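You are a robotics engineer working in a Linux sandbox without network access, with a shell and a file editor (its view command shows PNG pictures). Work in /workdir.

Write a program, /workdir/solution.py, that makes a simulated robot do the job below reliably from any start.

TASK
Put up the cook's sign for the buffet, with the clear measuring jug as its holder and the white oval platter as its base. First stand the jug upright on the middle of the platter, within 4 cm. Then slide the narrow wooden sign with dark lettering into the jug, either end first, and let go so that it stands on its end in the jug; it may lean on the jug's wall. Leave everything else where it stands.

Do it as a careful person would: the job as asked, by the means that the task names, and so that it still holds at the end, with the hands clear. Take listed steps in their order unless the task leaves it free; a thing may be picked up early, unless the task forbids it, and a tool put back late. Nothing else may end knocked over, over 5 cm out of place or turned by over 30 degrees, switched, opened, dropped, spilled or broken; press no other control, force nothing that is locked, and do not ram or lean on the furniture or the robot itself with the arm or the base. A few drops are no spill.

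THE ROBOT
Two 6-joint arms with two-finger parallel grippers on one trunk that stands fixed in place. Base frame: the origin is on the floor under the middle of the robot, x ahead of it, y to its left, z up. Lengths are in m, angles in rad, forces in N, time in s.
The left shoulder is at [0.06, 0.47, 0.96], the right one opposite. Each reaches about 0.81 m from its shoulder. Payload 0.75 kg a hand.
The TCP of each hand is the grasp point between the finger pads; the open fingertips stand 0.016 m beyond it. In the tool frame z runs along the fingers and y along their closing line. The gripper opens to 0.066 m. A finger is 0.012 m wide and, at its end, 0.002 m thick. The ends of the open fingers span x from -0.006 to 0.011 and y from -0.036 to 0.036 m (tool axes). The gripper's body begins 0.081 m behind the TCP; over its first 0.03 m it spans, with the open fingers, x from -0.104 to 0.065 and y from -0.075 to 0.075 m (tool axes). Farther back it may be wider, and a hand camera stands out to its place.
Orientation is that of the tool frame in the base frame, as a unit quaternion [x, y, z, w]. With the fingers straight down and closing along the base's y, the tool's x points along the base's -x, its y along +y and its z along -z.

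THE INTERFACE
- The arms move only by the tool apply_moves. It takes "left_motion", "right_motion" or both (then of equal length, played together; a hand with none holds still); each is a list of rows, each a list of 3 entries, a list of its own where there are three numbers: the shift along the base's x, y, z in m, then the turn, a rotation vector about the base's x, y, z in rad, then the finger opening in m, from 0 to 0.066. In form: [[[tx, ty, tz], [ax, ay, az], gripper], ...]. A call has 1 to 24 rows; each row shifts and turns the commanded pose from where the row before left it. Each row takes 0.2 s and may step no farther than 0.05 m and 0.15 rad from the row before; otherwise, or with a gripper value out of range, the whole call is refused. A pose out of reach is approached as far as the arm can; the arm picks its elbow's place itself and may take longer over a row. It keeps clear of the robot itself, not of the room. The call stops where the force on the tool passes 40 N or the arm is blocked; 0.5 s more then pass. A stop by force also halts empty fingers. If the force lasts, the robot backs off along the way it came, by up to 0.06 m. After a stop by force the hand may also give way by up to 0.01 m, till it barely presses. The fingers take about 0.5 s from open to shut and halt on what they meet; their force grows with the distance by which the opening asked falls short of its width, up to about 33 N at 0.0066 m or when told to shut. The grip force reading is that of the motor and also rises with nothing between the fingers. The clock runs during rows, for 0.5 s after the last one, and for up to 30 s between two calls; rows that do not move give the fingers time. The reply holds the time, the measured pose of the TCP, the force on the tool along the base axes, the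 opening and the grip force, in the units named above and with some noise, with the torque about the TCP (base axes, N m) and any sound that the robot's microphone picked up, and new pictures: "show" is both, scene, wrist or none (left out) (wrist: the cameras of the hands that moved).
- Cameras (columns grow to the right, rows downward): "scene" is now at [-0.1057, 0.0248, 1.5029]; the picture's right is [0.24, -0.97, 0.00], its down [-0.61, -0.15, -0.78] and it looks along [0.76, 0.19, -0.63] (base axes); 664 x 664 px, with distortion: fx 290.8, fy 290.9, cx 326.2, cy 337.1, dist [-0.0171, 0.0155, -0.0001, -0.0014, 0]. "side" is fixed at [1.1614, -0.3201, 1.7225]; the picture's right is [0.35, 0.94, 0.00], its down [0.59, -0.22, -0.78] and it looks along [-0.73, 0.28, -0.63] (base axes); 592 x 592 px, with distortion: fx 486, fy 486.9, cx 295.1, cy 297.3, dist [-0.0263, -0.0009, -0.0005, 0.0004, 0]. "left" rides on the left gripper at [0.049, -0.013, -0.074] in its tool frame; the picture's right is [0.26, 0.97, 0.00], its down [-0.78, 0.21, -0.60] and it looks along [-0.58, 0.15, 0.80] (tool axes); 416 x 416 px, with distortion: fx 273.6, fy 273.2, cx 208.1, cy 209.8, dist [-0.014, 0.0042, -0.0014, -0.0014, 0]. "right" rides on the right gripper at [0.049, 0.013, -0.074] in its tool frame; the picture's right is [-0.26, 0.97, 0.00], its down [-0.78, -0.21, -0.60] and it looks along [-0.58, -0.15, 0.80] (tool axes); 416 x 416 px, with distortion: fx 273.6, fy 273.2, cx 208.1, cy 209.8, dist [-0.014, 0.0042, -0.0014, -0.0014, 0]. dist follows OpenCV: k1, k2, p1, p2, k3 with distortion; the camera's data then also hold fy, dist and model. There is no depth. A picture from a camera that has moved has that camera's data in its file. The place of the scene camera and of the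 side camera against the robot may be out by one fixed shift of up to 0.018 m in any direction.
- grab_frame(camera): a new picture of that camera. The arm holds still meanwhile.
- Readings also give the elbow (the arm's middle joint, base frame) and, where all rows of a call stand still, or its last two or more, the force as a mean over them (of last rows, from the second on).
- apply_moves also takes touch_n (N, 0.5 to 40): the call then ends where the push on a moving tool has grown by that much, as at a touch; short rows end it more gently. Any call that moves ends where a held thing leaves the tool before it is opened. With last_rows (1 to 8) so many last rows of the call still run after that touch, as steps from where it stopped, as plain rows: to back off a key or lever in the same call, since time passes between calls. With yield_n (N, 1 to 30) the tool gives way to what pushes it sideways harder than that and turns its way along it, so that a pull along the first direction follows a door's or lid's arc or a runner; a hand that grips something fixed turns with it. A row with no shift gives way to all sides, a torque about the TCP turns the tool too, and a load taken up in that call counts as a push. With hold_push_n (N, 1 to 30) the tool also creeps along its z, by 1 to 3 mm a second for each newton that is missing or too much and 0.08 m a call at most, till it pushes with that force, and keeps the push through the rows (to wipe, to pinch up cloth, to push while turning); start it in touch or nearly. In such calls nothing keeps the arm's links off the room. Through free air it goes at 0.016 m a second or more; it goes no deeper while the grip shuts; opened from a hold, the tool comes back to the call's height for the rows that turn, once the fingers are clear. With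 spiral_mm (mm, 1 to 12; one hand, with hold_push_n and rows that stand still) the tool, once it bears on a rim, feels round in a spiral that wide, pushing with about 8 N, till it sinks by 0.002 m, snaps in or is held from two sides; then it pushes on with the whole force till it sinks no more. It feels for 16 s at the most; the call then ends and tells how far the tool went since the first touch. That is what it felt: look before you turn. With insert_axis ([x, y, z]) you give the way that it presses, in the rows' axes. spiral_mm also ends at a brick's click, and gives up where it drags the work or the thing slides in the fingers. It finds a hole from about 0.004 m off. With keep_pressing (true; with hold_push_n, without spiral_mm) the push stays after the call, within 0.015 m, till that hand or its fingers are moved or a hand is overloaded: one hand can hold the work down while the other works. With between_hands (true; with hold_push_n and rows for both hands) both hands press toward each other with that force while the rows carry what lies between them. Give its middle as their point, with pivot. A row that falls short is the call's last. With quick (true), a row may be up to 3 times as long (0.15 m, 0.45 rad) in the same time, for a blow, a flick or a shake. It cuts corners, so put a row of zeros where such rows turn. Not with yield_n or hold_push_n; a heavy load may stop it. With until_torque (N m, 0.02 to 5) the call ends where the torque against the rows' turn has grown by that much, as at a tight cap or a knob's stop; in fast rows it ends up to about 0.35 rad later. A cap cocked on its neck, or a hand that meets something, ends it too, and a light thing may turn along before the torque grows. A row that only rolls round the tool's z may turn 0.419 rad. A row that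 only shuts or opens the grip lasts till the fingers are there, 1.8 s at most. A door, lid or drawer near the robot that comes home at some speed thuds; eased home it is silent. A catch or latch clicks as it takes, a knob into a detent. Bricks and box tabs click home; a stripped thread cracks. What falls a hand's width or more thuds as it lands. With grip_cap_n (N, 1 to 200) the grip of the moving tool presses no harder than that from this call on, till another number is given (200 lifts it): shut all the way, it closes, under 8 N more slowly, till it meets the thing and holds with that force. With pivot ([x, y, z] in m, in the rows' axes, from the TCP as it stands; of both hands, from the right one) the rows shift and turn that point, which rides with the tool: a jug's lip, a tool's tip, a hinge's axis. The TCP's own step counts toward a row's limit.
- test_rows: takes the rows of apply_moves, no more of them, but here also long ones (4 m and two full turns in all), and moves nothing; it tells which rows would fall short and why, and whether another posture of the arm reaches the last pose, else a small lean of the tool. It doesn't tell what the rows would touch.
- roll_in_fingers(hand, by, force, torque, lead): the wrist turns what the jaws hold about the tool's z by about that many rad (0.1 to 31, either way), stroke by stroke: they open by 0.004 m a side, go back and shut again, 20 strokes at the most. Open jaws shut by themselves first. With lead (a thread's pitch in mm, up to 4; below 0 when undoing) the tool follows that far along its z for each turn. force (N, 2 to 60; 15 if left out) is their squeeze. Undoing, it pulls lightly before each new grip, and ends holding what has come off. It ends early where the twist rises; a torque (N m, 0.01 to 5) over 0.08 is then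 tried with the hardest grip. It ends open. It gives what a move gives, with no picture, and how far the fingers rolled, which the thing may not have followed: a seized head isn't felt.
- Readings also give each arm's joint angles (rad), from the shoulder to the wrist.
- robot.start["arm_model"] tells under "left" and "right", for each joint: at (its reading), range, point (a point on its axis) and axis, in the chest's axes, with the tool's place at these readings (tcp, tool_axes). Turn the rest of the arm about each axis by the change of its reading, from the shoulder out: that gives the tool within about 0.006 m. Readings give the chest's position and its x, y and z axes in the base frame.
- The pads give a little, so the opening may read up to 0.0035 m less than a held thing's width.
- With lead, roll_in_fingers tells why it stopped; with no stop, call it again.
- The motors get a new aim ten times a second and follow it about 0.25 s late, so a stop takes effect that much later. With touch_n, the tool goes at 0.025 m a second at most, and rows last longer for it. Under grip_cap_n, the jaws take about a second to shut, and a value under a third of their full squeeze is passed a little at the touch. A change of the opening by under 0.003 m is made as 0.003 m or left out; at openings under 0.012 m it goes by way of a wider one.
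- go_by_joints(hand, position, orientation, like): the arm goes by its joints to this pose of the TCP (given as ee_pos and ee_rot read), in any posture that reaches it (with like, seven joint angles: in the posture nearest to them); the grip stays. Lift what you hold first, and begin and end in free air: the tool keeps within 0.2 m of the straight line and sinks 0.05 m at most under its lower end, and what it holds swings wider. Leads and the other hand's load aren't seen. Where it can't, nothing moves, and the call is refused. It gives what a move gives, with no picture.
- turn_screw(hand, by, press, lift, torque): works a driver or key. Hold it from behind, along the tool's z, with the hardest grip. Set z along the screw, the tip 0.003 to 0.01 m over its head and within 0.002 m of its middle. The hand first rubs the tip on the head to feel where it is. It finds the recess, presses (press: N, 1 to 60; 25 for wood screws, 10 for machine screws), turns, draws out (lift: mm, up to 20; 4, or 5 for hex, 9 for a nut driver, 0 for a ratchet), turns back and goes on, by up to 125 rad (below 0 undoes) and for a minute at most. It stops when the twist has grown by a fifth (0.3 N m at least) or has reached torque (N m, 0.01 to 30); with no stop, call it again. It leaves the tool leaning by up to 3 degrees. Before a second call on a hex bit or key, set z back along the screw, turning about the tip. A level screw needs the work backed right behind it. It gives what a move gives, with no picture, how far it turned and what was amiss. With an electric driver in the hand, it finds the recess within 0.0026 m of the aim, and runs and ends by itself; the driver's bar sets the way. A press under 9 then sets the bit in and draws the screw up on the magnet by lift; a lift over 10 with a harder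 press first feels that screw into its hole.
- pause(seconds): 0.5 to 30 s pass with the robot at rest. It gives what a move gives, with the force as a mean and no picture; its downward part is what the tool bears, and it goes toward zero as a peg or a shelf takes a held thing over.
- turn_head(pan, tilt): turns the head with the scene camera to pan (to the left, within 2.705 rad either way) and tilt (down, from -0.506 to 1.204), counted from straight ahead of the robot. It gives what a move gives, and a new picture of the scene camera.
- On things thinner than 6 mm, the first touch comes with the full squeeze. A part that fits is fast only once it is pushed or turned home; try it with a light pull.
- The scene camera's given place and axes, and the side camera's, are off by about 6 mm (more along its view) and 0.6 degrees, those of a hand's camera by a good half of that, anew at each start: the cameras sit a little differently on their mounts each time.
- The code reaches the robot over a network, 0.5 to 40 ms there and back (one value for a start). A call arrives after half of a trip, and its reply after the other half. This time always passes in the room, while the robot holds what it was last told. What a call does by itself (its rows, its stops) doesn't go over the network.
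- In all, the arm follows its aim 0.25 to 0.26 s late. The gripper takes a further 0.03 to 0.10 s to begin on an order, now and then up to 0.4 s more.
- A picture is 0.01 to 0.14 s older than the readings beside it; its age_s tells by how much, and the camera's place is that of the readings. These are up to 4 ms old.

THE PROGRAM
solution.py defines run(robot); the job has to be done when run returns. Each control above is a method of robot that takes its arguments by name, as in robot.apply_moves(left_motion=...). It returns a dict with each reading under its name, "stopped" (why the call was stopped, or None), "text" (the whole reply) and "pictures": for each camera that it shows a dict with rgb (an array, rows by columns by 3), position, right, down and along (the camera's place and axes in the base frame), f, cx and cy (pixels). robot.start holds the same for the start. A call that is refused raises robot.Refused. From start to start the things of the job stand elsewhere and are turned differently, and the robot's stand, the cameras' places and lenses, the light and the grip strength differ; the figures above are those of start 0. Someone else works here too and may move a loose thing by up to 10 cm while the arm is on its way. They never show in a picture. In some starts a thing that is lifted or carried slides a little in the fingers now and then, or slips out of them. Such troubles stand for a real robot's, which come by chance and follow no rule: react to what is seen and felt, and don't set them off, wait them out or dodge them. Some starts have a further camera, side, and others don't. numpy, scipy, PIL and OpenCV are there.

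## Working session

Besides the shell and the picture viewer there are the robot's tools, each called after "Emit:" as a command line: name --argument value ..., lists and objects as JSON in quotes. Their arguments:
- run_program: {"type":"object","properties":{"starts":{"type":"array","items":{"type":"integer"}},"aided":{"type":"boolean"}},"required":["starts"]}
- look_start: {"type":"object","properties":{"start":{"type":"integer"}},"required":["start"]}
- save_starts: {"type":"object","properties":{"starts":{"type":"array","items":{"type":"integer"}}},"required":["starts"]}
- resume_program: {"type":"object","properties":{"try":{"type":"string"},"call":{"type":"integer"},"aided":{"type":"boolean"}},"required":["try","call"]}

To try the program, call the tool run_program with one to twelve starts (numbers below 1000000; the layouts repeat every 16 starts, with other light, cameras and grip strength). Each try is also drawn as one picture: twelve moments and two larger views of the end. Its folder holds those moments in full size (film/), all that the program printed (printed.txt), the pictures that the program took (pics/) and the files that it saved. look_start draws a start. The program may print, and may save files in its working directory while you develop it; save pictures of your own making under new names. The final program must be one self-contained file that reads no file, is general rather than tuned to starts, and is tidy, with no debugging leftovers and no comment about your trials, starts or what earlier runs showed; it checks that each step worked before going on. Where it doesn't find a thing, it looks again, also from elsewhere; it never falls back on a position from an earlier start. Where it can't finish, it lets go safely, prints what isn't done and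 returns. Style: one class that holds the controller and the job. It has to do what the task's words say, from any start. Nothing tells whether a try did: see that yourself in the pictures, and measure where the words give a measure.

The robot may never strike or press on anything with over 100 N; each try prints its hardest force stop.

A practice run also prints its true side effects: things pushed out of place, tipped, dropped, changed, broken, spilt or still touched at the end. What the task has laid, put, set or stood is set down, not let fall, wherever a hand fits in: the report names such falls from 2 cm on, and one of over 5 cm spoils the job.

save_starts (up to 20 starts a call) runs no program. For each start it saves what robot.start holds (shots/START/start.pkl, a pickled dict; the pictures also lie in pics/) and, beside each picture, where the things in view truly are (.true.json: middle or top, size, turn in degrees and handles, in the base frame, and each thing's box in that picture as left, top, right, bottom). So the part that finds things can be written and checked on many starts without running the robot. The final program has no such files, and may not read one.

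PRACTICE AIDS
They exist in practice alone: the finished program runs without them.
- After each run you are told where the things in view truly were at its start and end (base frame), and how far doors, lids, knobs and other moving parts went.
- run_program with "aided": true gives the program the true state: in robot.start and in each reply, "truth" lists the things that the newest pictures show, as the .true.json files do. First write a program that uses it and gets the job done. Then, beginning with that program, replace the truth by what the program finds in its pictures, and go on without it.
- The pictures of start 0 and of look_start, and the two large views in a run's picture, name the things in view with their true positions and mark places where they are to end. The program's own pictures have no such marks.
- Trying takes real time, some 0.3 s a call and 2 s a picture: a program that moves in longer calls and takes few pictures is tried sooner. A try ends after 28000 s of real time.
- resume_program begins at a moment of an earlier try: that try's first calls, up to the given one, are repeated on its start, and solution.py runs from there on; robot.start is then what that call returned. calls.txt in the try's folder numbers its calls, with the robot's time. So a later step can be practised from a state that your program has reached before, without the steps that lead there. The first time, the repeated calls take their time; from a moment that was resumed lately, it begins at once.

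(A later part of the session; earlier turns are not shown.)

View /workdir/dev/m.png

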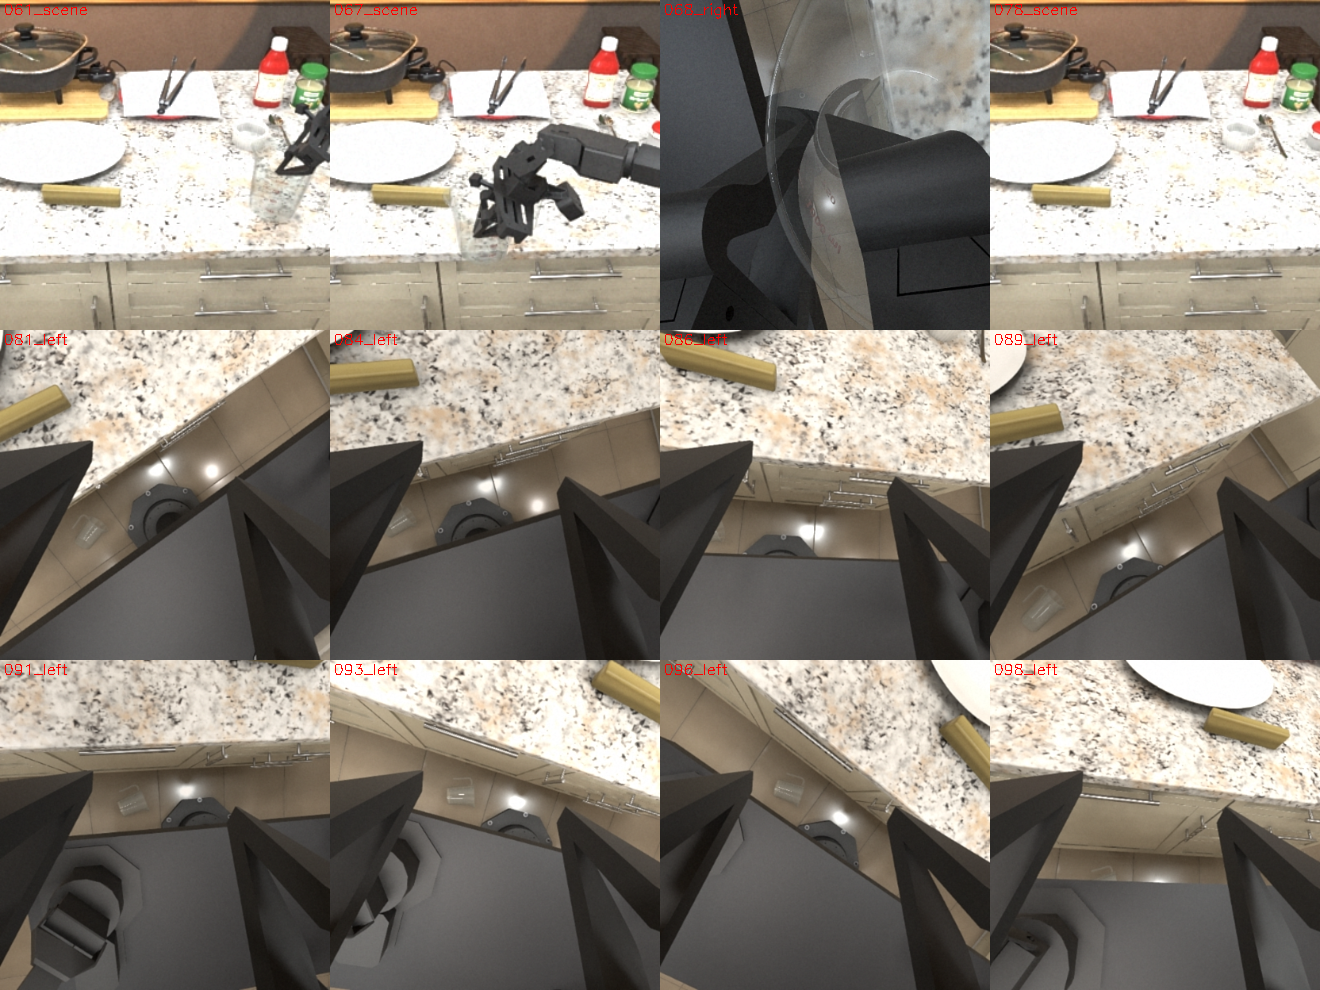

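```bash
cd /workdir/dev; wc -l p*.py; cat p4_job.py
```

```text
  109 p0_head.py
  187 p1_cam.py
  236 p2_find.py
  228 p3_arm.py
  549 p4_job.py
   97 p5_top.py
 1406 total
    # ---------------------------------------------------------------- looking

    def lookout(self, hand, target, aside, least_tilt):
        """Joint angles with which the hand's camera sees the target from above, clear of the fingers; or None."""
        offset, axes = self.arms[hand].camera

        def pose(tilt):
            R = leaning(self.bearing(hand, target) + self.roll_side(hand) * aside, tilt)
            return target - R @ (axes @ (0, -0.072, 0.24) + offset), R

        tilts = np.arange(least_tilt, 1.16, 0.05)
        cost, tilt = min((self.strain(hand, [pose(tilt)]) + 6 * tilt, tilt) for tilt in tilts)
        return self.joints(hand, *pose(tilt)) if cost < np.inf else None

    def search(self, find, close_only=False):
        """What find makes of the scene picture, else of a new one, else of hand pictures from along the counter."""
        found = None if close_only else find([self.scene]) or find([self.scene_view()])
        for hand, y in (("left", 0.3), ("left", 0.05), ("left", 0.55), ("right", -0.1), ("right", -0.4)):
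            angles = None if found else self.lookout(hand, np.array([0.5, y, COUNTER + 0.16]), 0.25, 0.6)
            if angles is not None:
                self.park(self.other(hand))
                self.travel(hand, angles)
                found = find([self.hand_view(hand)])
        return found

    def survey_jug(self, hand, near):
        """Look down on this place until the pictures agree on the jug and its handle. Returns it and them."""
        views, jug = [], None
        for aside, least_tilt in ((0.25, 0.5), (0.6, 0.5), (0.95, 0.5), (0.4, 1.0), (-0.3, 0.5), (-0.7, 0.5)):
            angles = self.lookout(hand, near + 0.125 * UP, aside, least_tilt)
            if angles is None:
                continue
            self.travel(hand, angles)
            view = self.hand_view(hand)
            if view.ties is not None:
                views.append(view)
            if view.ties is None or len(views) < 2:
                continue
            finds = [self.find_jug(v, [o for o in views if o is not v] + [self.map], near) for v in views]
            same = [f for f in finds if f.score > 0.2 and apart(f.at, finds[-1].at) < 0.008]
            if len(same) >= 2:
                turns = np.mean([f.turns for f in same], axis=0)
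                jug = Thing(at=np.mean([f.at for f in same], axis=0), yaw=YAWS[turns.argmax()])
                near = jug.at
                if turns.max() > turns[np.cos(YAWS - jug.yaw) < 0.94].max() + 0.4:
                    break
            elif finds[-1].score > 0.25:
                near, jug = finds[-1].at, None
            elif len(views) >= 4 and jug is None:
                break
        return jug, views

    def locate_jug(self):
        """Survey the places where the jug is expected, and then those where the scene picture hints at it."""
        for near in self.expected + self.guess_jugs(self.scene):
            left, right = (apart(near, self.arms[hand].shoulder) for hand in ("left", "right"))
            hand = "left" if left < max(right, 0.66) else "right"
            self.park(self.other(hand))
            jug, views = self.survey_jug(hand, self.resting(near))
            if jug:
                self.expected = [jug.at]
                return jug, views
        self.expected = []
        raise RuntimeError("no upright jug was found")

    def check_jug_stayed(self):
        """Make sure that the jug's outline has not gone from the scene camera's picture."""
        now = self.scene_view()
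        if self.find_jug(self.scene, [now], self.jug.at, 0.004, faint=0.02).score > 0.26:
            self.expected = [self.find_jug(now, [self.scene], self.jug.at, faint=0.02).at]
            raise RuntimeError("the jug is no longer where it was")

    def look(self):
        """Find the platter, the jug and the sign afresh."""
        self.scene = self.scene_view()
        self.platter = self.search(self.find_platter)
        if self.platter is None:
            raise RuntimeError("the platter was not found")
        self.sign = self.find_sign([self.scene]) or self.sign
        self.jug, views = self.locate_jug()
        self.platter = self.find_platter([self.scene] + views) or self.platter
        self.sign = self.find_standing_sign([self.scene] + views)
        self.sign = self.sign or self.search(self.find_sign, close_only=self.sign_missed)
        self.sign_stands = self.sign is not None and self.in_jug(self.sign)
        self.sign_home, self.sign_missed = self.sign_home or self.sign, False

    # ---------------------------------------------------------------- the jug

    @staticmethod
    def pinch(foot, direction, side, tilt):
        """The pose that pinches the jug's wall on that side, with the fingers leaning along the rim."""
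        out, ahead = heading(direction + side * np.pi / 2), heading(direction)
        p = foot + (JUG_RIM - 0.004) * out + (0.006 + 0.013 * tilt) * ahead + (JUG_HEIGHT - 0.06 + 0.048 * tilt) * UP
        return p, leaning(direction, tilt)

    def way_to_rim(self, foot, direction, side, tilt):
        """Poses to start from, to pause at with the fingertips just over the rim, and to pinch in."""
        (p, R), ahead = self.pinch(foot, direction, side, tilt), heading(direction)
        above = p + (0.09 - 0.052 * tilt) * UP - 0.027 * ahead
        return [(above + 0.03 * UP - 0.04 * ahead, R), (above, R), (p, R)]

    def plan_landing(self, hand, goal, side, tilt):
        """(strain, direction) of the best way to hold the jug when it is set down at goal."""
        def strain(direction):
            p, R = self.pinch(goal, direction, side, tilt)
            return self.strain(hand, [(p + 0.02 * UP, R)] + self.way_to_rim(goal, direction, side, tilt)[1:])

        directions = self.bearing(hand, goal) + side * np.array([0.4, 0.55, 0.25, 0.7, 0.85])
        return min(((strain(direction), direction) for direction in directions), key=lambda choice: choice[0])

    def plan_jug_move(self, hand, goal):
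        """The steepest easy grip on the rim, clear of handle and spout, that takes the jug to goal; or None."""
        jug, plans = self.jug, []
        for side, tilt in product((1, -1), np.radians([27, 31, 35, 40, 45, 50, 56, 62])):
            landing, last = self.plan_landing(hand, goal, side, tilt)
            for aside in np.arange(0.2, 1.35, 0.1):
                direction = self.bearing(hand, jug.at) + side * aside
                askew = np.arcsin(abs(np.sin(direction - jug.yaw)))
                if askew > 1.15 or landing == np.inf:
                    continue
                way = self.way_to_rim(jug.at, direction, side, tilt)
                cost = max(landing, self.strain(hand, way + [(way[-1][0] + 0.02 * UP, way[-1][1])]))
                cost += 4 * tilt ** 2 + 6 * max(0, askew - 0.3) ** 2 + 0.05 * (side != self.roll_side(hand))
                gaps = (self.hand_gap(way[-1], opening, ["wall"]) for opening in (OPEN, 0.03, 0.005))
                if cost < np.inf and min(gaps) > 0.003:
                    plans.append(Thing(cost=cost, action=self.move_jug, hand=hand, goal=goal, direction=direction,
                                       side=side, tilt=tilt, last_yaw=jug.yaw + last - direction))
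        return cheapest(plans)

    def plan_jug_pull(self, hand, goal):
        """A grip on the handle, which reaches farther than one on the rim, to drag the jug toward goal; or None."""
        bar = self.jug.at + HANDLE_LINE[-1, 0] * heading(self.jug.yaw) + 0.1 * UP
        shifts = np.linspace(0, 0.1, 6)[:, None] * heading(azimuth(goal - self.jug.at))
        plans = []
        for aside, tilt in product(np.linspace(-0.6, 0.6, 9), np.radians([55, 65, 75])):
            R = leaning(self.bearing(hand, bar) + aside + np.pi, -tilt)
            way = [(bar - back * R[:, 2], R) for back in (0.09, 0.05, 0.025, 0)]
            pull = [(bar + shift, R) for shift in shifts]
            cost = 3.4 + self.strain(hand, way + pull)
            if cost < np.inf:
                room = min([self.hand_gap(pose, AJAR, ["handle"]) for pose in way]
                           + [self.hand_gap(pose, AJAR, ["handle", "wall", "spout"]) - 0.005 for pose in pull])
                if room > 0 and self.relief(self.jug.at + shifts, JUG_FOOT)[1:].max() < 0.001:
                    cost += 30 * max(0, 0.012 - room)
                    plans.append(Thing(cost=cost, action=self.pull_jug, hand=hand, way=way, pull=pull))
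        return cheapest(plans)

    def relay_spot(self, hand):
        """A free spot of the counter where this hand can put the jug and the left hand can easily get it."""
        step = 0.01
        points = grid(*AREA, step)
        tone = self.flatten(self.map, self.map.tone, points, step, -9.0)
        stone = morph((tone.min(axis=2) > -0.45) & (np.ptp(tone, axis=2) < 0.3), cv2.MORPH_CLOSE, 3)
        room = cv2.distanceTransform(np.pad(stone.astype(np.uint8), 1), cv2.DIST_L2, 5)[1:-1, 1:-1] * step
        from_platter = apart(points, self.platter.at) * (1 - 1 / np.maximum(self.platter_radius(points), 1e-3))
        cost = np.maximum(apart(points, self.arms["left"].shoulder), 0.57) + 0.1 * apart(points, self.jug.at)
        cost += 1.5 * np.maximum(0, apart(points, self.arms[hand].shoulder) - 0.6)
        cost += 10 * np.maximum(0, 0.08 - room) + 10 * np.maximum(0, 0.07 - from_platter)
        if self.sign:
            kept_free = np.vstack([self.sign_points(sign.at, sign.R) for sign in (self.sign, self.sign_home)])
            from_sign = apart(points[:, :, None], kept_free).min(axis=2)
            cost += 5 * np.maximum(0, 0.085 - from_sign) + 0.5 * np.maximum(0, JUG_HANDLE + 0.015 - from_sign)
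        return peaks(-cost, points, 1, 0)[0][1]

    def platter_goal(self):
        """The middle of the platter, or a little short of it where the arm is at full stretch."""
        at = self.platter.at
        short = np.clip(apart(at, self.arms["left"].shoulder) - 0.63, 0, 0.015)
        return at - short * heading(self.bearing("left", at))

    def jug_offset(self):
        """How far from the platter's middle the jug stands: by its axis, or by its middle with the handle if more."""
        middle = self.jug.at + (JUG_HANDLE - JUG_SPOUT) / 2 * heading(self.jug.yaw)
        return max(apart(self.jug.at, self.platter.at), apart(middle, self.platter.at))

    def choose_jug_move(self):
        """Straight to the platter if a firm grip does it, else first to a spot where the left hand gets one."""
        direct, relays = self.plan_jug_move("left", self.platter_goal()), []
        if direct and (direct.cost < 2.0 or self.platter_radius(self.jug.at) < 1):
            return direct
        for hand in self.arms:
            spot, shoulder = self.relay_spot(hand), self.arms["left"].shoulder
            if apart(spot, shoulder) < apart(self.jug.at, shoulder) - 0.025:
                relays.append(self.plan_jug_pull(hand, spot))
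                if direct is None or self.relief(self.jug_route(hand, self.jug.at, spot), JUG_FOOT).max() < 0.001:
                    relays.append(self.plan_jug_move(hand, spot))
        plan = cheapest(relays) or direct
        if plan is None:
            raise RuntimeError("neither hand can move the jug")
        return plan

    def take_jug(self, plan):
        """Pinch the jug's rim as planned, and make sure that it is between the fingers."""
        hand, grip = plan.hand, (plan.direction, plan.side, plan.tilt)
        self.park(self.other(hand))
        self.travel(hand, self.joints(hand, *self.way_to_rim(self.jug.at, *grip)[0]))
        self.hand_view(hand)
        _, above, pinch = self.way_to_rim(self.jug.at, *grip)
        self.reach(hand, [above], 0.015, 0.004)
        self.check_jug_stayed()
        self.reach(hand, [pinch], 0.012)
        width = self.set_fingers(hand, 0.0)
        if not 0.0015 < width < 0.025:
            raise RuntimeError("the fingers did not get the jug's rim")
        self.arms[hand].load = Thing(name="jug", width=width, least_opening=0.001, trail=[pinch], at=self.jug.at,
                                     direction=plan.direction, handle=self.jug.yaw - plan.direction)

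    def sag(self, hand):
        """How far the load has slid down. The fingers narrow to their tips, so they close as a round wall slides."""
        return np.clip(9 * (self.arms[hand].load.width - self.now[hand + "_opening"]), 0, 0.04)

    def relief(self, spots, radius):
        """How high the platter or the sign stands over the counter within radius of each spot."""
        step = 0.005
        points = grid(*AREA, step)
        profile = (0.6, 0.97, 1.0, 1.01), (PLATTER_WELL, PLATTER_RIM, PLATTER_RIM, 0)
        heights = np.interp(self.platter_radius(points), *profile)
        if self.sign:
            corners = self.sign_points(self.sign.at, self.sign.R) - points[0, 0]
            top = max(corners[:, 2].max(), 2 * SIGN_HALF[2])        # from afar, edge and face look alike
            cv2.fillConvexPoly(heights, cv2.convexHull(np.int32(corners[:, 1::-1] / step + 0.5)), top)
        disc = cv2.getStructuringElement(cv2.MORPH_ELLIPSE, (2 * round(radius / step) + 1,) * 2)
        cells = (spots - points[0, 0]) / step
        return lookup(cv2.dilate(heights, disc), cells[..., 1], cells[..., 0]).reshape(spots.shape[:-1])

    def jug_route(self, hand, first, last):
        """Spots on the curve from first to last that crosses the fewest bumps, in reach and off the counter's edge."""
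        shoulder, share = self.arms[hand].shoulder, np.linspace(0, 1, 40)[:, None]
        bends = grid_around((first + last) / 2, 0.6 * apart(first, last), 0.06 * apart(first, last)).reshape(-1, 1, 3)
        curves = (1 - share) ** 2 * first + 2 * share * (1 - share) * bends + share ** 2 * last
        bumps = self.relief(curves, JUG_FOOT + 0.025)
        stretch = max(apart(first, shoulder), apart(last, shoulder), 0.6)
        too_far = np.maximum(0, apart(curves, shoulder) + bumps - stretch)
        too_near = np.maximum(0, min(first[0], last[0]) - curves[..., 0])
        toll = 0.01 + bumps + too_far + too_near
        steps = apart(np.diff(curves, axis=1, prepend=curves[:, :1]), 0)
        best = (toll * steps).sum(axis=1).argmin()
        gone = steps[best].cumsum()
        marks = np.linspace(0, gone[-1], int(gone[-1] / 0.018) + 2)
        return np.column_stack([np.interp(marks, gone, column) for column in curves[best].T])

    def carry_jug(self, plan, goal):
        """Take the held jug toward goal: low over all the bare counter ahead, else a little way over the bumps."""
        hand, load = plan.hand, self.arms[plan.hand].load
        strain, last = self.plan_landing(hand, goal, plan.side, plan.tilt)
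        if strain == np.inf:
            raise RuntimeError("the jug's place is out of reach")
        spots = self.jug_route(hand, load.at, goal)
        bearings = self.bearing(hand, spots)
< truncated lines 258-286 >
... def pull_jug(self, plan):
        """Grip the jug's handle, draw the jug along the counter, and let go."""
        hand, (p, R) = plan.hand, plan.pull[-1]
        self.park(self.other(hand))
        self.travel(hand, self.joints(hand, *plan.way[0]))
        self.arms[hand].opening = AJAR
        self.reach(hand, plan.way[1:2], 0.015, 0.004)
        self.check_jug_stayed()
        self.reach(hand, plan.way[2:], 0.012)
        if not 0.004 < self.set_fingers(hand, 0.0) < 0.03:
            raise RuntimeError("the fingers did not get the jug's handle")
        self.jug.at = self.jug.at + p - plan.pull[0][0]
        self.expected = [self.jug.at]
        self.glide(hand, plan.pull[1:], 0.012)
        self.set_fingers(hand, AJAR)
        self.glide(hand, [(p - 0.07 * R[:, 2], R)], 0.015)

    def move_jug(self, plan):
        """Take the jug, carry it to the planned spot or the platter's middle, set it down and draw back."""
        self.take_jug(plan)
        hand, load, relay = plan.hand, self.arms[plan.hand].load, self.platter_radius(plan.goal) > 1
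        for _ in range(10):
            goal = plan.goal if relay else self.platter_goal() - (JUG_HANDLE - JUG_SPOUT) / 4 * heading(plan.last_yaw)
            if apart(load.at, goal) < 0.005:
                break
            self.carry_jug(plan, goal)
            self.watch_platter(hand)
        else:
            raise RuntimeError("the jug does not get to its place")
        self.jug, self.expected = Thing(at=goal, yaw=load.direction + load.handle), [goal]
        way = self.way_to_rim(goal, load.direction, plan.side, plan.tilt)
        self.glide(hand, [(way[-1][0] + (0.016 + self.sag(hand)) * UP, way[-1][1])], 0.008)
        self.put_down(hand)
        self.glide(hand, way[1::-1], 0.015)

    # ---------------------------------------------------------------- the sign

    @staticmethod
    def sign_grip(sign, plan):
        """The pose, and the width between the fingers, for taking the sign as planned."""
        along = sign.R[:, 0] * -plan.end
        facing = (UP + 0.1 * heading(0.9 * np.pi)) @ sign.R     # from above; from the arm's side if it stands on end
        upright = 1 + np.abs(facing[1:]).argmax()
        top = sign.R[:, upright] * np.sign(facing[upright])
        frame = np.column_stack([-along, np.cross(along, top), top])
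        p = sign.at - plan.station * along + max(0.004, 0.021 - SIGN_HALF[upright]) * top
        return (p, frame @ leaning(0.0, -plan.tilt)), 2 * SIGN_HALF[3 - upright]

    def way_to_sign(self, sign, plan):
        """Three poses that lead to the grip, and the grip."""
        (p, R), _ = self.sign_grip(sign, plan)
        stations = (0.1, 0.04), (0.06, 0.015), (0.02, 0.025), (0, 0)
        return [(p - back * R[:, 2] + up * UP, R) for back, up in stations]

    def plan_sign_grip(self, sign, by_end):
        """The easiest grip with room around the fingers, by an end as the jug needs it or anywhere; or None."""
        tilts = np.radians([25, 35, 45] if by_end else [-40, -20, 0, 20, 40])
        stations = SIGN_END * (np.ones(1) if by_end else np.linspace(-1.1, 1.1, 7))
        plans = []
        for end, tilt, station, first in product((1, -1), tilts, stations, (0, 1, 2)):
            plan = Thing(by_end=by_end, end=end, tilt=tilt, station=station, first=first)
            way, width = self.way_to_sign(sign, plan)[first:], self.sign_grip(sign, plan)[1]
            way.append((way[-1][0] + 0.04 * UP, way[-1][1]))
            cost = self.strain("left", way) + 2 * abs(tilt - tilts.mean()) + 5 * abs(station) + 0.7 * first
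            for opening in np.arange(OPEN, width + 0.012, -0.007) if cost < np.inf else ():
                fingers, body = map(np.vstack, zip(*(self.hand_points(*pose, opening) for pose in way)))
                room = min(self.gap(fingers, ["sign", "counter"]), self.gap(body))
                if room > 0:
                    tight = 60 * max(0, 0.012 - min(room, (opening - width) / 2))
                    plans.append(Thing(cost=cost + tight, opening=opening, **vars(plan)))
        return cheapest(plans)

    def watch_sign(self, views, within):
        """Add a picture of the left hand to these views, and place the sign by the latest ones that agree on it."""
        views.append(self.hand_view("left"))
        while views:
            seen = self.find_sign(views)
            if seen and apart(seen.at, self.sign.at) < within:
                break
            del views[0]
        else:
            self.sign_missed = True
            raise RuntimeError("the sign is not where it was seen")
        if seen.R[:, 0] @ self.sign.R[:, 0] < 0:
            seen.R = seen.R * (-1, -1, 1)
        self.sign = seen

    def push_sign_free(self):
        """Push the sign lengthwise with the shut fingers, to where there is room to grip it."""
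        hand, sign, plans = "left", self.sign, []
        for along in (sign.R[:, 0], -sign.R[:, 0]):
            level = heading(azimuth(along))
            pushed = Thing(at=sign.at + 0.06 * level, R=sign.R)
            if self.gap(self.sign_points(pushed.at, pushed.R), ["counter", "platter", "sign"]) < -0.005:
                continue
            toll = 10 * apart(pushed.at, self.sign_home.at) + 2 * (self.plan_sign_grip(pushed, by_end=False) is None)
            for aside, direction, tilt in product((0, -0.006, 0.006), np.arange(12) * np.pi / 6, (0.15, 0.45, 0.75)):
                R = leaning(direction, tilt)
                p = sign.at - SIGN_HALF[0] * along + aside * np.cross(UP, level) - 0.014 * R[:, 2]
                way = [(p - 0.03 * level + 0.07 * UP, R)] + [(p + ahead * level, R) for ahead in (-0.03, 0.02, 0.055)]
                room = min(self.hand_gap(pose, 0.0, ["counter"] + ["sign"] * (i > 1)) for i, pose in enumerate(way))
                cost = toll + self.strain(hand, way) + tilt + 100 * abs(aside) + 200 * max(0, 0.01 - room)
                if room > 0 and cost < np.inf:
                    plans.append(Thing(cost=cost, way=way))
        plan = cheapest(plans)
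        if plan is None:
            raise RuntimeError("the sign lies where the hand can't take it")
        self.set_fingers(hand, 0.0)
        self.travel(hand, self.joints(hand, *plan.way[0]))
        self.hand_view(hand)
        self.reach(hand, plan.way[:2], 0.012)
        self.glide(hand, plan.way[2:], 0.008)
        p, R = plan.way[2]
        self.glide(hand, [(p, R), (p + 0.07 * UP, R)], 0.015)

    def make_room(self):
        """Take the jug off the platter if the sign lies there beside it; else push the sign free."""
        crowded = max(self.platter_radius(thing.at) for thing in (self.sign, self.jug)) < 1
        plan = crowded and self.plan_jug_move("left", self.relay_spot("left"))
        if plan:
            self.move_jug(plan)
        else:
            self.push_sign_free()

    def take_sign(self, plan, views):
        """Grip the sign as planned, watching it on the way, and make sure that it is between the fingers."""
        hand = "left"
        self.travel(hand, self.joints(hand, *self.way_to_sign(self.sign, plan)[plan.first]))
        self.arms[hand].opening = plan.opening
        for stage in range(max(1, plan.first), 3):
            self.reach(hand, [self.way_to_sign(self.sign, plan)[stage]], 0.015, 0.004)
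            self.watch_sign(views, 0.03)
        grip, width = self.sign_grip(self.sign, plan)
        self.reach(hand, [grip], 0.01)
        held = self.set_fingers(hand, 0.0)
        if abs(held - width + 0.001) > 0.005:
            raise RuntimeError("the fingers did not get the sign")
        p, R = self.pose(hand)
        self.arms[hand].load = Thing(name="sign", width=held, least_opening=width - 0.008, trail=[grip],
                                     at=R.T @ (self.sign.at - p) * (1, 0, 1),
                                     R=grip[1].T @ self.sign.R * (-plan.end, -plan.end, 1))
        self.sign = None

    def held_sign(self, pose):
        """Middle and axes of the held sign with the left hand at this pose."""
        load = self.arms["left"].load
        return pose[0] + pose[1] @ load.at, pose[1] @ load.R

    def held_gap(self, pose):
        """The least room around the left hand at this pose and the sign in it."""
        return min(self.hand_gap(pose, 2 * SIGN_HALF[2]), self.gap(self.sign_points(*self.held_sign(pose))))

    def levelled(self, pose, height):
        """The pose, raised or lowered until the held sign's lowest corner is that high over the counter."""
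        return pose[0] + (COUNTER + height - self.sign_points(*self.held_sign(pose))[:, 2].min()) * UP, pose[1]

    def lift_sign(self):
        """Bring the sign in from the counter's edge, up, and clear of the jug. True unless it has slid."""
        load = self.arms["left"].load
        p, R = load.trail[0][0] + 0.014 * UP, load.trail[0][1]
        at, axes = self.held_sign((p, R))
        inward, shift = heading(azimuth(self.platter.at - at)), 0.0
        while shift < 0.08 and self.platter_radius(at) > 1 and self.strain("left", [(p + shift * inward, R)]) < 1:
            points = np.vstack(self.hand_points(p, R, 0.03) + (self.sign_points(at, axes),))
            if self.gap(points + (shift + 0.01) * inward, ["counter"]) < 0.008:
                break
            shift += 0.01
        low = p + shift * inward, R
        way = [(p, R), low, self.levelled(low, CARRY_HEIGHT)]
        away = way[-1][0] + 0.05 * heading(azimuth(p - self.jug.at)), R
        if self.held_gap(way[-1]) < 0.015 and self.strain("left", [away]) < np.inf:
            way.append(away)
        self.glide("left", way, 0.012)
        load.trail = load.trail[-1:]
        pinched = load.at @ load.R
        self.check_held_sign()
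        return np.linalg.norm(load.at @ load.R - pinched) < 0.012

    def swing_sign(self, plans):
        """Swing the held sign, as low as may be, to the pose of the easiest of these plans. Returns that plan."""
        start, choices = self.pose("left"), []
        for plan, height in product(plans, (CARRY_HEIGHT, 0.1, JUG_HEIGHT + 0.035)):
            if plan.cost < np.inf:
                ends = [self.joints("left", *self.levelled(pose, height)) for pose in (start, plan.pose)]
                choices.append((plan.cost + 0.3 * np.abs(ends[1] - ends[0]).max() + 8 * height, plan, height, ends))
        wanted = min(0.015, self.held_gap(start) - 0.003)
        for _, plan, height, ends in sorted(choices, key=lambda choice: choice[0]):
            swing = [self.levelled(pose, height) for pose in [start] + self.sweep("left", *ends)]
            last = [(p, plan.pose[1]) for p in np.linspace(swing[-1][0], plan.pose[0], 5)]
            if all(self.held_gap(pose) > wanted for pose in swing + last) and self.strain("left", last) < np.inf:
                self.glide("left", swing)
                self.glide("left", [plan.pose])
                return plan
        raise RuntimeError("there is no free way for the sign")

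    def hanging_tilt(self):
        """How far the left hand has to lean for the sign in it to hang straight down."""
        along = self.arms["left"].load.R[:, 0]
        return np.arctan2(-along[0], along[2])

    def lay_sign_back(self):
        """Bring the held sign level and just over the counter, about where it lay at first, for a new grip."""
        plans, home = [], self.sign_home
        for askew, aside in product((0, -0.3, 0.3, -0.6, 0.6), (0, -0.03, 0.03)):
            laid = Thing(at=home.at + (0, aside, 0), R=turn(askew * UP) @ home.R)
            cost = abs(askew) + 10 * abs(aside) + 3 * (self.plan_sign_grip(laid, by_end=True) is None)
            for end in (1, -1):
                R = leaning(azimuth(end * laid.R[:, 0]), self.hanging_tilt() - np.pi / 2)
                pose = self.levelled((laid.at - R @ self.arms["left"].load.at, R), 0.018)
                plans.append(Thing(pose=pose, cost=cost + self.strain("left", [pose])))
        self.swing_sign(plans)

    def way_into_jug(self, plan):
        """Poses that bring the sign's foot beside the jug's rim, over its mouth, half way in and near its floor."""
        load = self.arms["left"].load
        foot = load.at + SIGN_HALF[0] * load.R[:, 0]
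        stations = ((plan.beside, JUG_HEIGHT + 0.025, plan.lean), (0, JUG_HEIGHT + 0.025, plan.lean),
                    (0, 0.085, plan.lean / 2), (0, JUG_FLOOR + 0.018, 0))
        poses = []
        for offset, height, slant in stations:
            R = leaning(plan.direction, self.hanging_tilt() + slant)
            poses.append((self.jug.at + offset + height * UP - R @ foot, R))
        return poses

    def insert_sign(self):
        """Bring the held sign upright into the jug, with its foot just over the jug's floor."""
        plans, bearing = [], self.bearing("left", self.jug.at)
        asides, leans = (-0.55, -0.35, 0.25, 0.4, 0.55, 0.7), np.arange(0, 0.5, 0.12)
        for aside, lean, corner in product(asides, leans, (0, -0.5, 0.5)):
            plan = Thing(direction=bearing + aside, lean=lean, beside=-0.12 * heading(bearing + corner))
            way = self.way_into_jug(plan)
            plans.append(Thing(pose=way[0], cost=self.strain("left", way) + lean + 0.2 * abs(corner), **vars(plan)))
        plan = self.swing_sign(plans)
        self.check_held_sign()
        self.reach("left", self.way_into_jug(plan)[:2], 0.02, 0.005)
        self.check_held_sign()
        self.check_jug_stayed()
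        self.reach("left", self.way_into_jug(plan)[1:], 0.012, 0.005)

    def check_held_sign(self):
        """Measure how the sign sits in the fingers now."""
        load, (p, R) = self.arms["left"].load, self.pose("left")
        closing = np.abs(load.R[1]) > 0.7
        leeway = np.append(np.where(closing, 0.002, 0.02), np.where(closing, 0.3, 0.01))
        seen = self.fit_sign([self.scene_view(), self.hand_view("left")], *self.held_sign((p, R)), leeway)
        if seen.score > 0.5:
            load.at, load.R = R.T @ (seen.at - p), R.T @ seen.R

    def move_sign(self, into_jug):
        """Stand the sign in the jug if that is due and it is held well for it; else lay it back."""
        if self.sign is None:
            raise RuntimeError("the sign was not found")
        self.park("right")
        views, angles = [self.scene], self.lookout("left", self.sign.at + 0.05 * UP, 0.25, 0.5)
        if angles is not None:
            self.travel("left", angles)
            self.watch_sign(views, 0.12)
        plan = self.plan_sign_grip(self.sign, by_end=True) or self.plan_sign_grip(self.sign, by_end=False)
        if plan is None:
            self.make_room()
            return
        self.take_sign(plan, views)
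        if self.lift_sign() and plan.by_end and into_jug:
            self.insert_sign()
        else:
            self.lay_sign_back()
        at, axes = self.held_sign(self.pose("left"))
        self.put_down("left")
        self.sign = Thing(at=at, R=axes)
        p, R = self.pose("left")
        self.glide("left", [(p - 0.07 * R[:, 2], R)], 0.012)
```

```bash
cd /workdir; cat runs/047_start40010/printed.txt; ls runs/047_start40010/pics; cat dev/t40.py; cat dev/t30.py
```

```text
Trouble: the jug is no longer where it was
Trouble: no upright jug was found
Trouble: no upright jug was found
Trouble: no upright jug was found
Trouble: no upright jug was found
Not done: the jug is not on the middle of the platter; the sign does not stand in the jug
000_left.json
000_left.png
000_right.json
000_right.png
000_scene.json
000_scene.png
000_side.json
000_side.png
001_scene.json
001_scene.png
005_left.json
005_left.png
007_left.json
007_left.png
009_left.json
009_left.png
012_left.json
012_left.png
016_left.json
016_left.png
018_left.json
018_left.png
020_left.json
020_left.png
023_left.json
023_left.png
029_right.json
029_right.png
032_right.json
032_right.png
038_right.json
038_right.png
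040_scene.json
040_scene.png
046_scene.json
046_scene.png
049_right.json
049_right.png
052_right.json
052_right.png
058_right.json
058_right.png
061_scene.json
061_scene.png
067_scene.json
067_scene.png
068_right.json
068_right.png
078_scene.json
078_scene.png
081_left.json
081_left.png
084_left.json
084_left.png
086_left.json
086_left.png
089_left.json
089_left.png
091_left.json
091_left.png
093_left.json
093_left.png
096_left.json
096_left.png
098_left.json
098_left.png
102_left.json
102_left.png
104_left.json
104_left.png
106_left.json
106_left.png
109_left.json
109_left.png
115_right.json
115_right.png
117_right.json
117_right.png
119_right.json
119_right.png
122_right.json
122_right.png
128_left.json
128_left.png
130_left.json
130_left.png
132_left.json
132_left.png
137_left.json
137_left.png
143_scene.json
143_scene.png
146_left.json
146_left.png
148_left.json
148_left.png
150_left.json
150_left.png
153_left.json
153_left.png
156_left.json
156_left.png
158_left.json
158_left.png
160_left.json
160_left.png
163_left.json
163_left.png
168_right.json
168_right.png
170_right.json
170_right.png
173_right.json
173_right.png
175_right.json
175_right.png
181_left.json
181_left.png
183_left.json
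183_left.png
185_left.json
185_left.png
189_left.json
189_left.png
195_scene.json
195_scene.png
198_left.json
198_left.png
200_left.json
200_left.png
202_left.json
202_left.png
204_left.json
204_left.png
208_left.json
208_left.png
210_left.json
210_left.png
212_left.json
212_left.png
214_left.json
214_left.png
220_right.json
220_right.png
222_right.json
222_right.png
224_right.json
224_right.png
226_right.json
226_right.png
232_left.json
232_left.png
234_left.json
234_left.png
236_left.json
236_left.png
241_left.json
241_left.png
246_scene.json
246_scene.png
249_left.json
249_left.png
251_left.json
251_left.png
253_left.json
253_left.png
255_left.json
255_left.png
259_left.json
259_left.png
261_left.json
261_left.png
263_left.json
263_left.png
265_left.json
265_left.png
270_right.json
270_right.png
273_right.json
273_right.png
275_right.json
275_right.png
277_right.json
277_right.png
282_left.json
282_left.png
284_left.json
284_left.png
287_left.json
287_left.png
291_left.json
291_left.png
import sys,glob,json,cv2,numpy as np,pickle
sys.path.insert(0,'/workdir/dev')
from core import *
np.set_printoptions(precision=3,suppress=True,linewidth=200)
def pic(f):
    d=json.load(open(f[:-4]+'.json')); d['rgb']=cv2.imread(f)[...,::-1].copy(); return d
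def bare(run):
    j=SignJob.__new__(SignJob); j.platter=j.jug=j.sign=None
    j.map=j.scene=j.new_view(pic(f'{run}/pics/000_scene.png')); return j
if __name__=='__main__':
    run='/workdir/runs/033_start31215'; j=bare(run); j.platter=j.find_platter([j.scene]); ts=[]
    for n in ('000_scene','115_scene','121_scene','129_scene','118_left','132_left'):
        v=j.new_view(pic(f'{run}/pics/{n}.png'))
        if 'left' in n: print('reg',j.register(v))
        f=j.find_sign([v]); print(n,f and (f.at,f.R[2],round(f.score,2)))
        im=v.rgb.astype(np.uint8)[...,::-1].copy(); m=im.copy(); m[v.olive>0]=(255,0,255); m[v.clear==0]=(255,128,0)
        if n in('115_scene','000_scene'): ts+= [cv2.resize(x[150:370,0:330],(660,440),interpolation=cv2.INTER_CUBIC) for x in (im,m)]
        if n=='115_scene':
            c=j.project(v,np.array([0.413,0.26,0.935])).astype(int); print(c); t=v.tone[c[1]-8:c[1]+12,c[0]+12]; print(np.c_[t[:,1],t[:,1]-t[:,2],t[:,0]-t[:,1]].round(2).T)
    cv2.imwrite('/workdir/dev/m.png',np.vstack([np.hstack(ts[:2]),np.hstack(ts[2:])]))
# offline plan of the jug's route on true layouts
import sys,json,glob,pickle; sys.path.insert(0,'/workdir/dev')
from rep import *
import time
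def make(s):
    st=pickle.load(open(f'/workdir/shots/{s}/start.pkl','rb'))
    job=SignJob.__new__(SignJob); job.robot=Rob(); job.robot.start=job.now=st
    job.arms={h:job.model_arm(h) for h in ('left','right')}
    job.map=job.scene=job.new_view(st['pictures']['scene'])
    th={o['name']:o for f in glob.glob(f'/workdir/shots/{s}/pics/*.true.json') for o in json.load(open(f))['things']}
    p,j,g=th['serving platter'],th['measuring jug'],th['wooden sign']; y=np.radians(j['yaw'])
    job.platter=Thing(at=np.array(p['centre'][:2]+[COUNTER+PLATTER_WELL]),yaw=np.radians(p['yaw']))
    job.jug=Thing(at=np.array(j['centre'][:2]+[COUNTER])-0.015*heading(y),yaw=y)
    job.sign=Thing(at=np.array(g['centre']),R=turn(np.radians(g['yaw'])*UP)); job.expected=[]
    return job
P=lambda p:(int((0.65-p[1])*420),int((0.8-p[0])*420))
def draw(job):
    im=np.full((250,400,3),255,np.uint8)
    cv2.polylines(im,[np.array([P(job.platter.at+turn(job.platter.yaw*UP)@(np.append(PLATTER_AXES,0)*heading(a))) for a in np.linspace(0,6.28,40)])],True,(130,130,130),1,cv2.LINE_AA)
    cv2.fillConvexPoly(im,cv2.convexHull(np.array([P(p) for p in job.sign_points(job.sign.at,job.sign.R)])),(0,140,0))
    cv2.rectangle(im,(0,0),(399,249),(0,0,0)); return im
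if __name__=='__main__':
  ims=[]
  for s in range(16):
    job=make(s); im=draw(job); txt=[]; t=time.time()
    for rnd in range(3):
        plan=job.choose_jug_move(); arm=job.arms[plan.hand]; legs=[]
        def take(plan): arm.load=Thing(name='jug',trail=[],at=job.jug.at,direction=plan.direction,handle=job.jug.yaw-plan.direction)
        def glide(hand,poses,pace=0):
            if pace!=0.025: return
            legs.append((len(poses),min(job.joints(hand,*p)[2]-arm.straight for p in poses)))
            for p,R in poses:
                d=azimuth(R[:,2]); foot=p-job.pinch(np.zeros(3),d,plan.side,plan.tilt)[0]; h=foot[2]-COUNTER
                col=(255,150,0) if h<0.012 else (0,180,255) if h<0.03 else (0,0,255) if h<0.05 else (200,0,200)
                cv2.circle(im,P(foot),int(JUG_FOOT*420),col,1,cv2.LINE_AA); cv2.circle(im,P(foot+0.0935*heading(d+arm.load.handle)),2,col,-1)
        if hasattr(plan,'pull'):
            job.jug.at=job.jug.at+plan.pull[-1][0]-plan.pull[0][0]; txt.append(plan.hand[0]+'pull'); cv2.circle(im,P(job.jug.at),20,(0,0,0)); continue
        job.take_jug=take; job.glide=glide; job.watch_platter=job.put_down=lambda h:None; job.reach=lambda *a:None
        job.move_jug(plan); txt.append(f"{plan.hand[0]}{np.degrees(plan.tilt):.0f} "+' '.join(f"{n}/{c:.1f}" for n,c in legs))
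        if job.jug_offset()<0.031: break
    print(s,txt,f"{job.jug_offset():.3f} {time.time()-t:.1f}s",flush=True); cv2.putText(im,str(s),(3,14),0,0.5,(0,0,0),1); ims.append(im)
  cv2.imwrite('/workdir/lay.png',np.vstack([np.hstack(ims[i:i+4]) for i in range(0,16,4)]))
```

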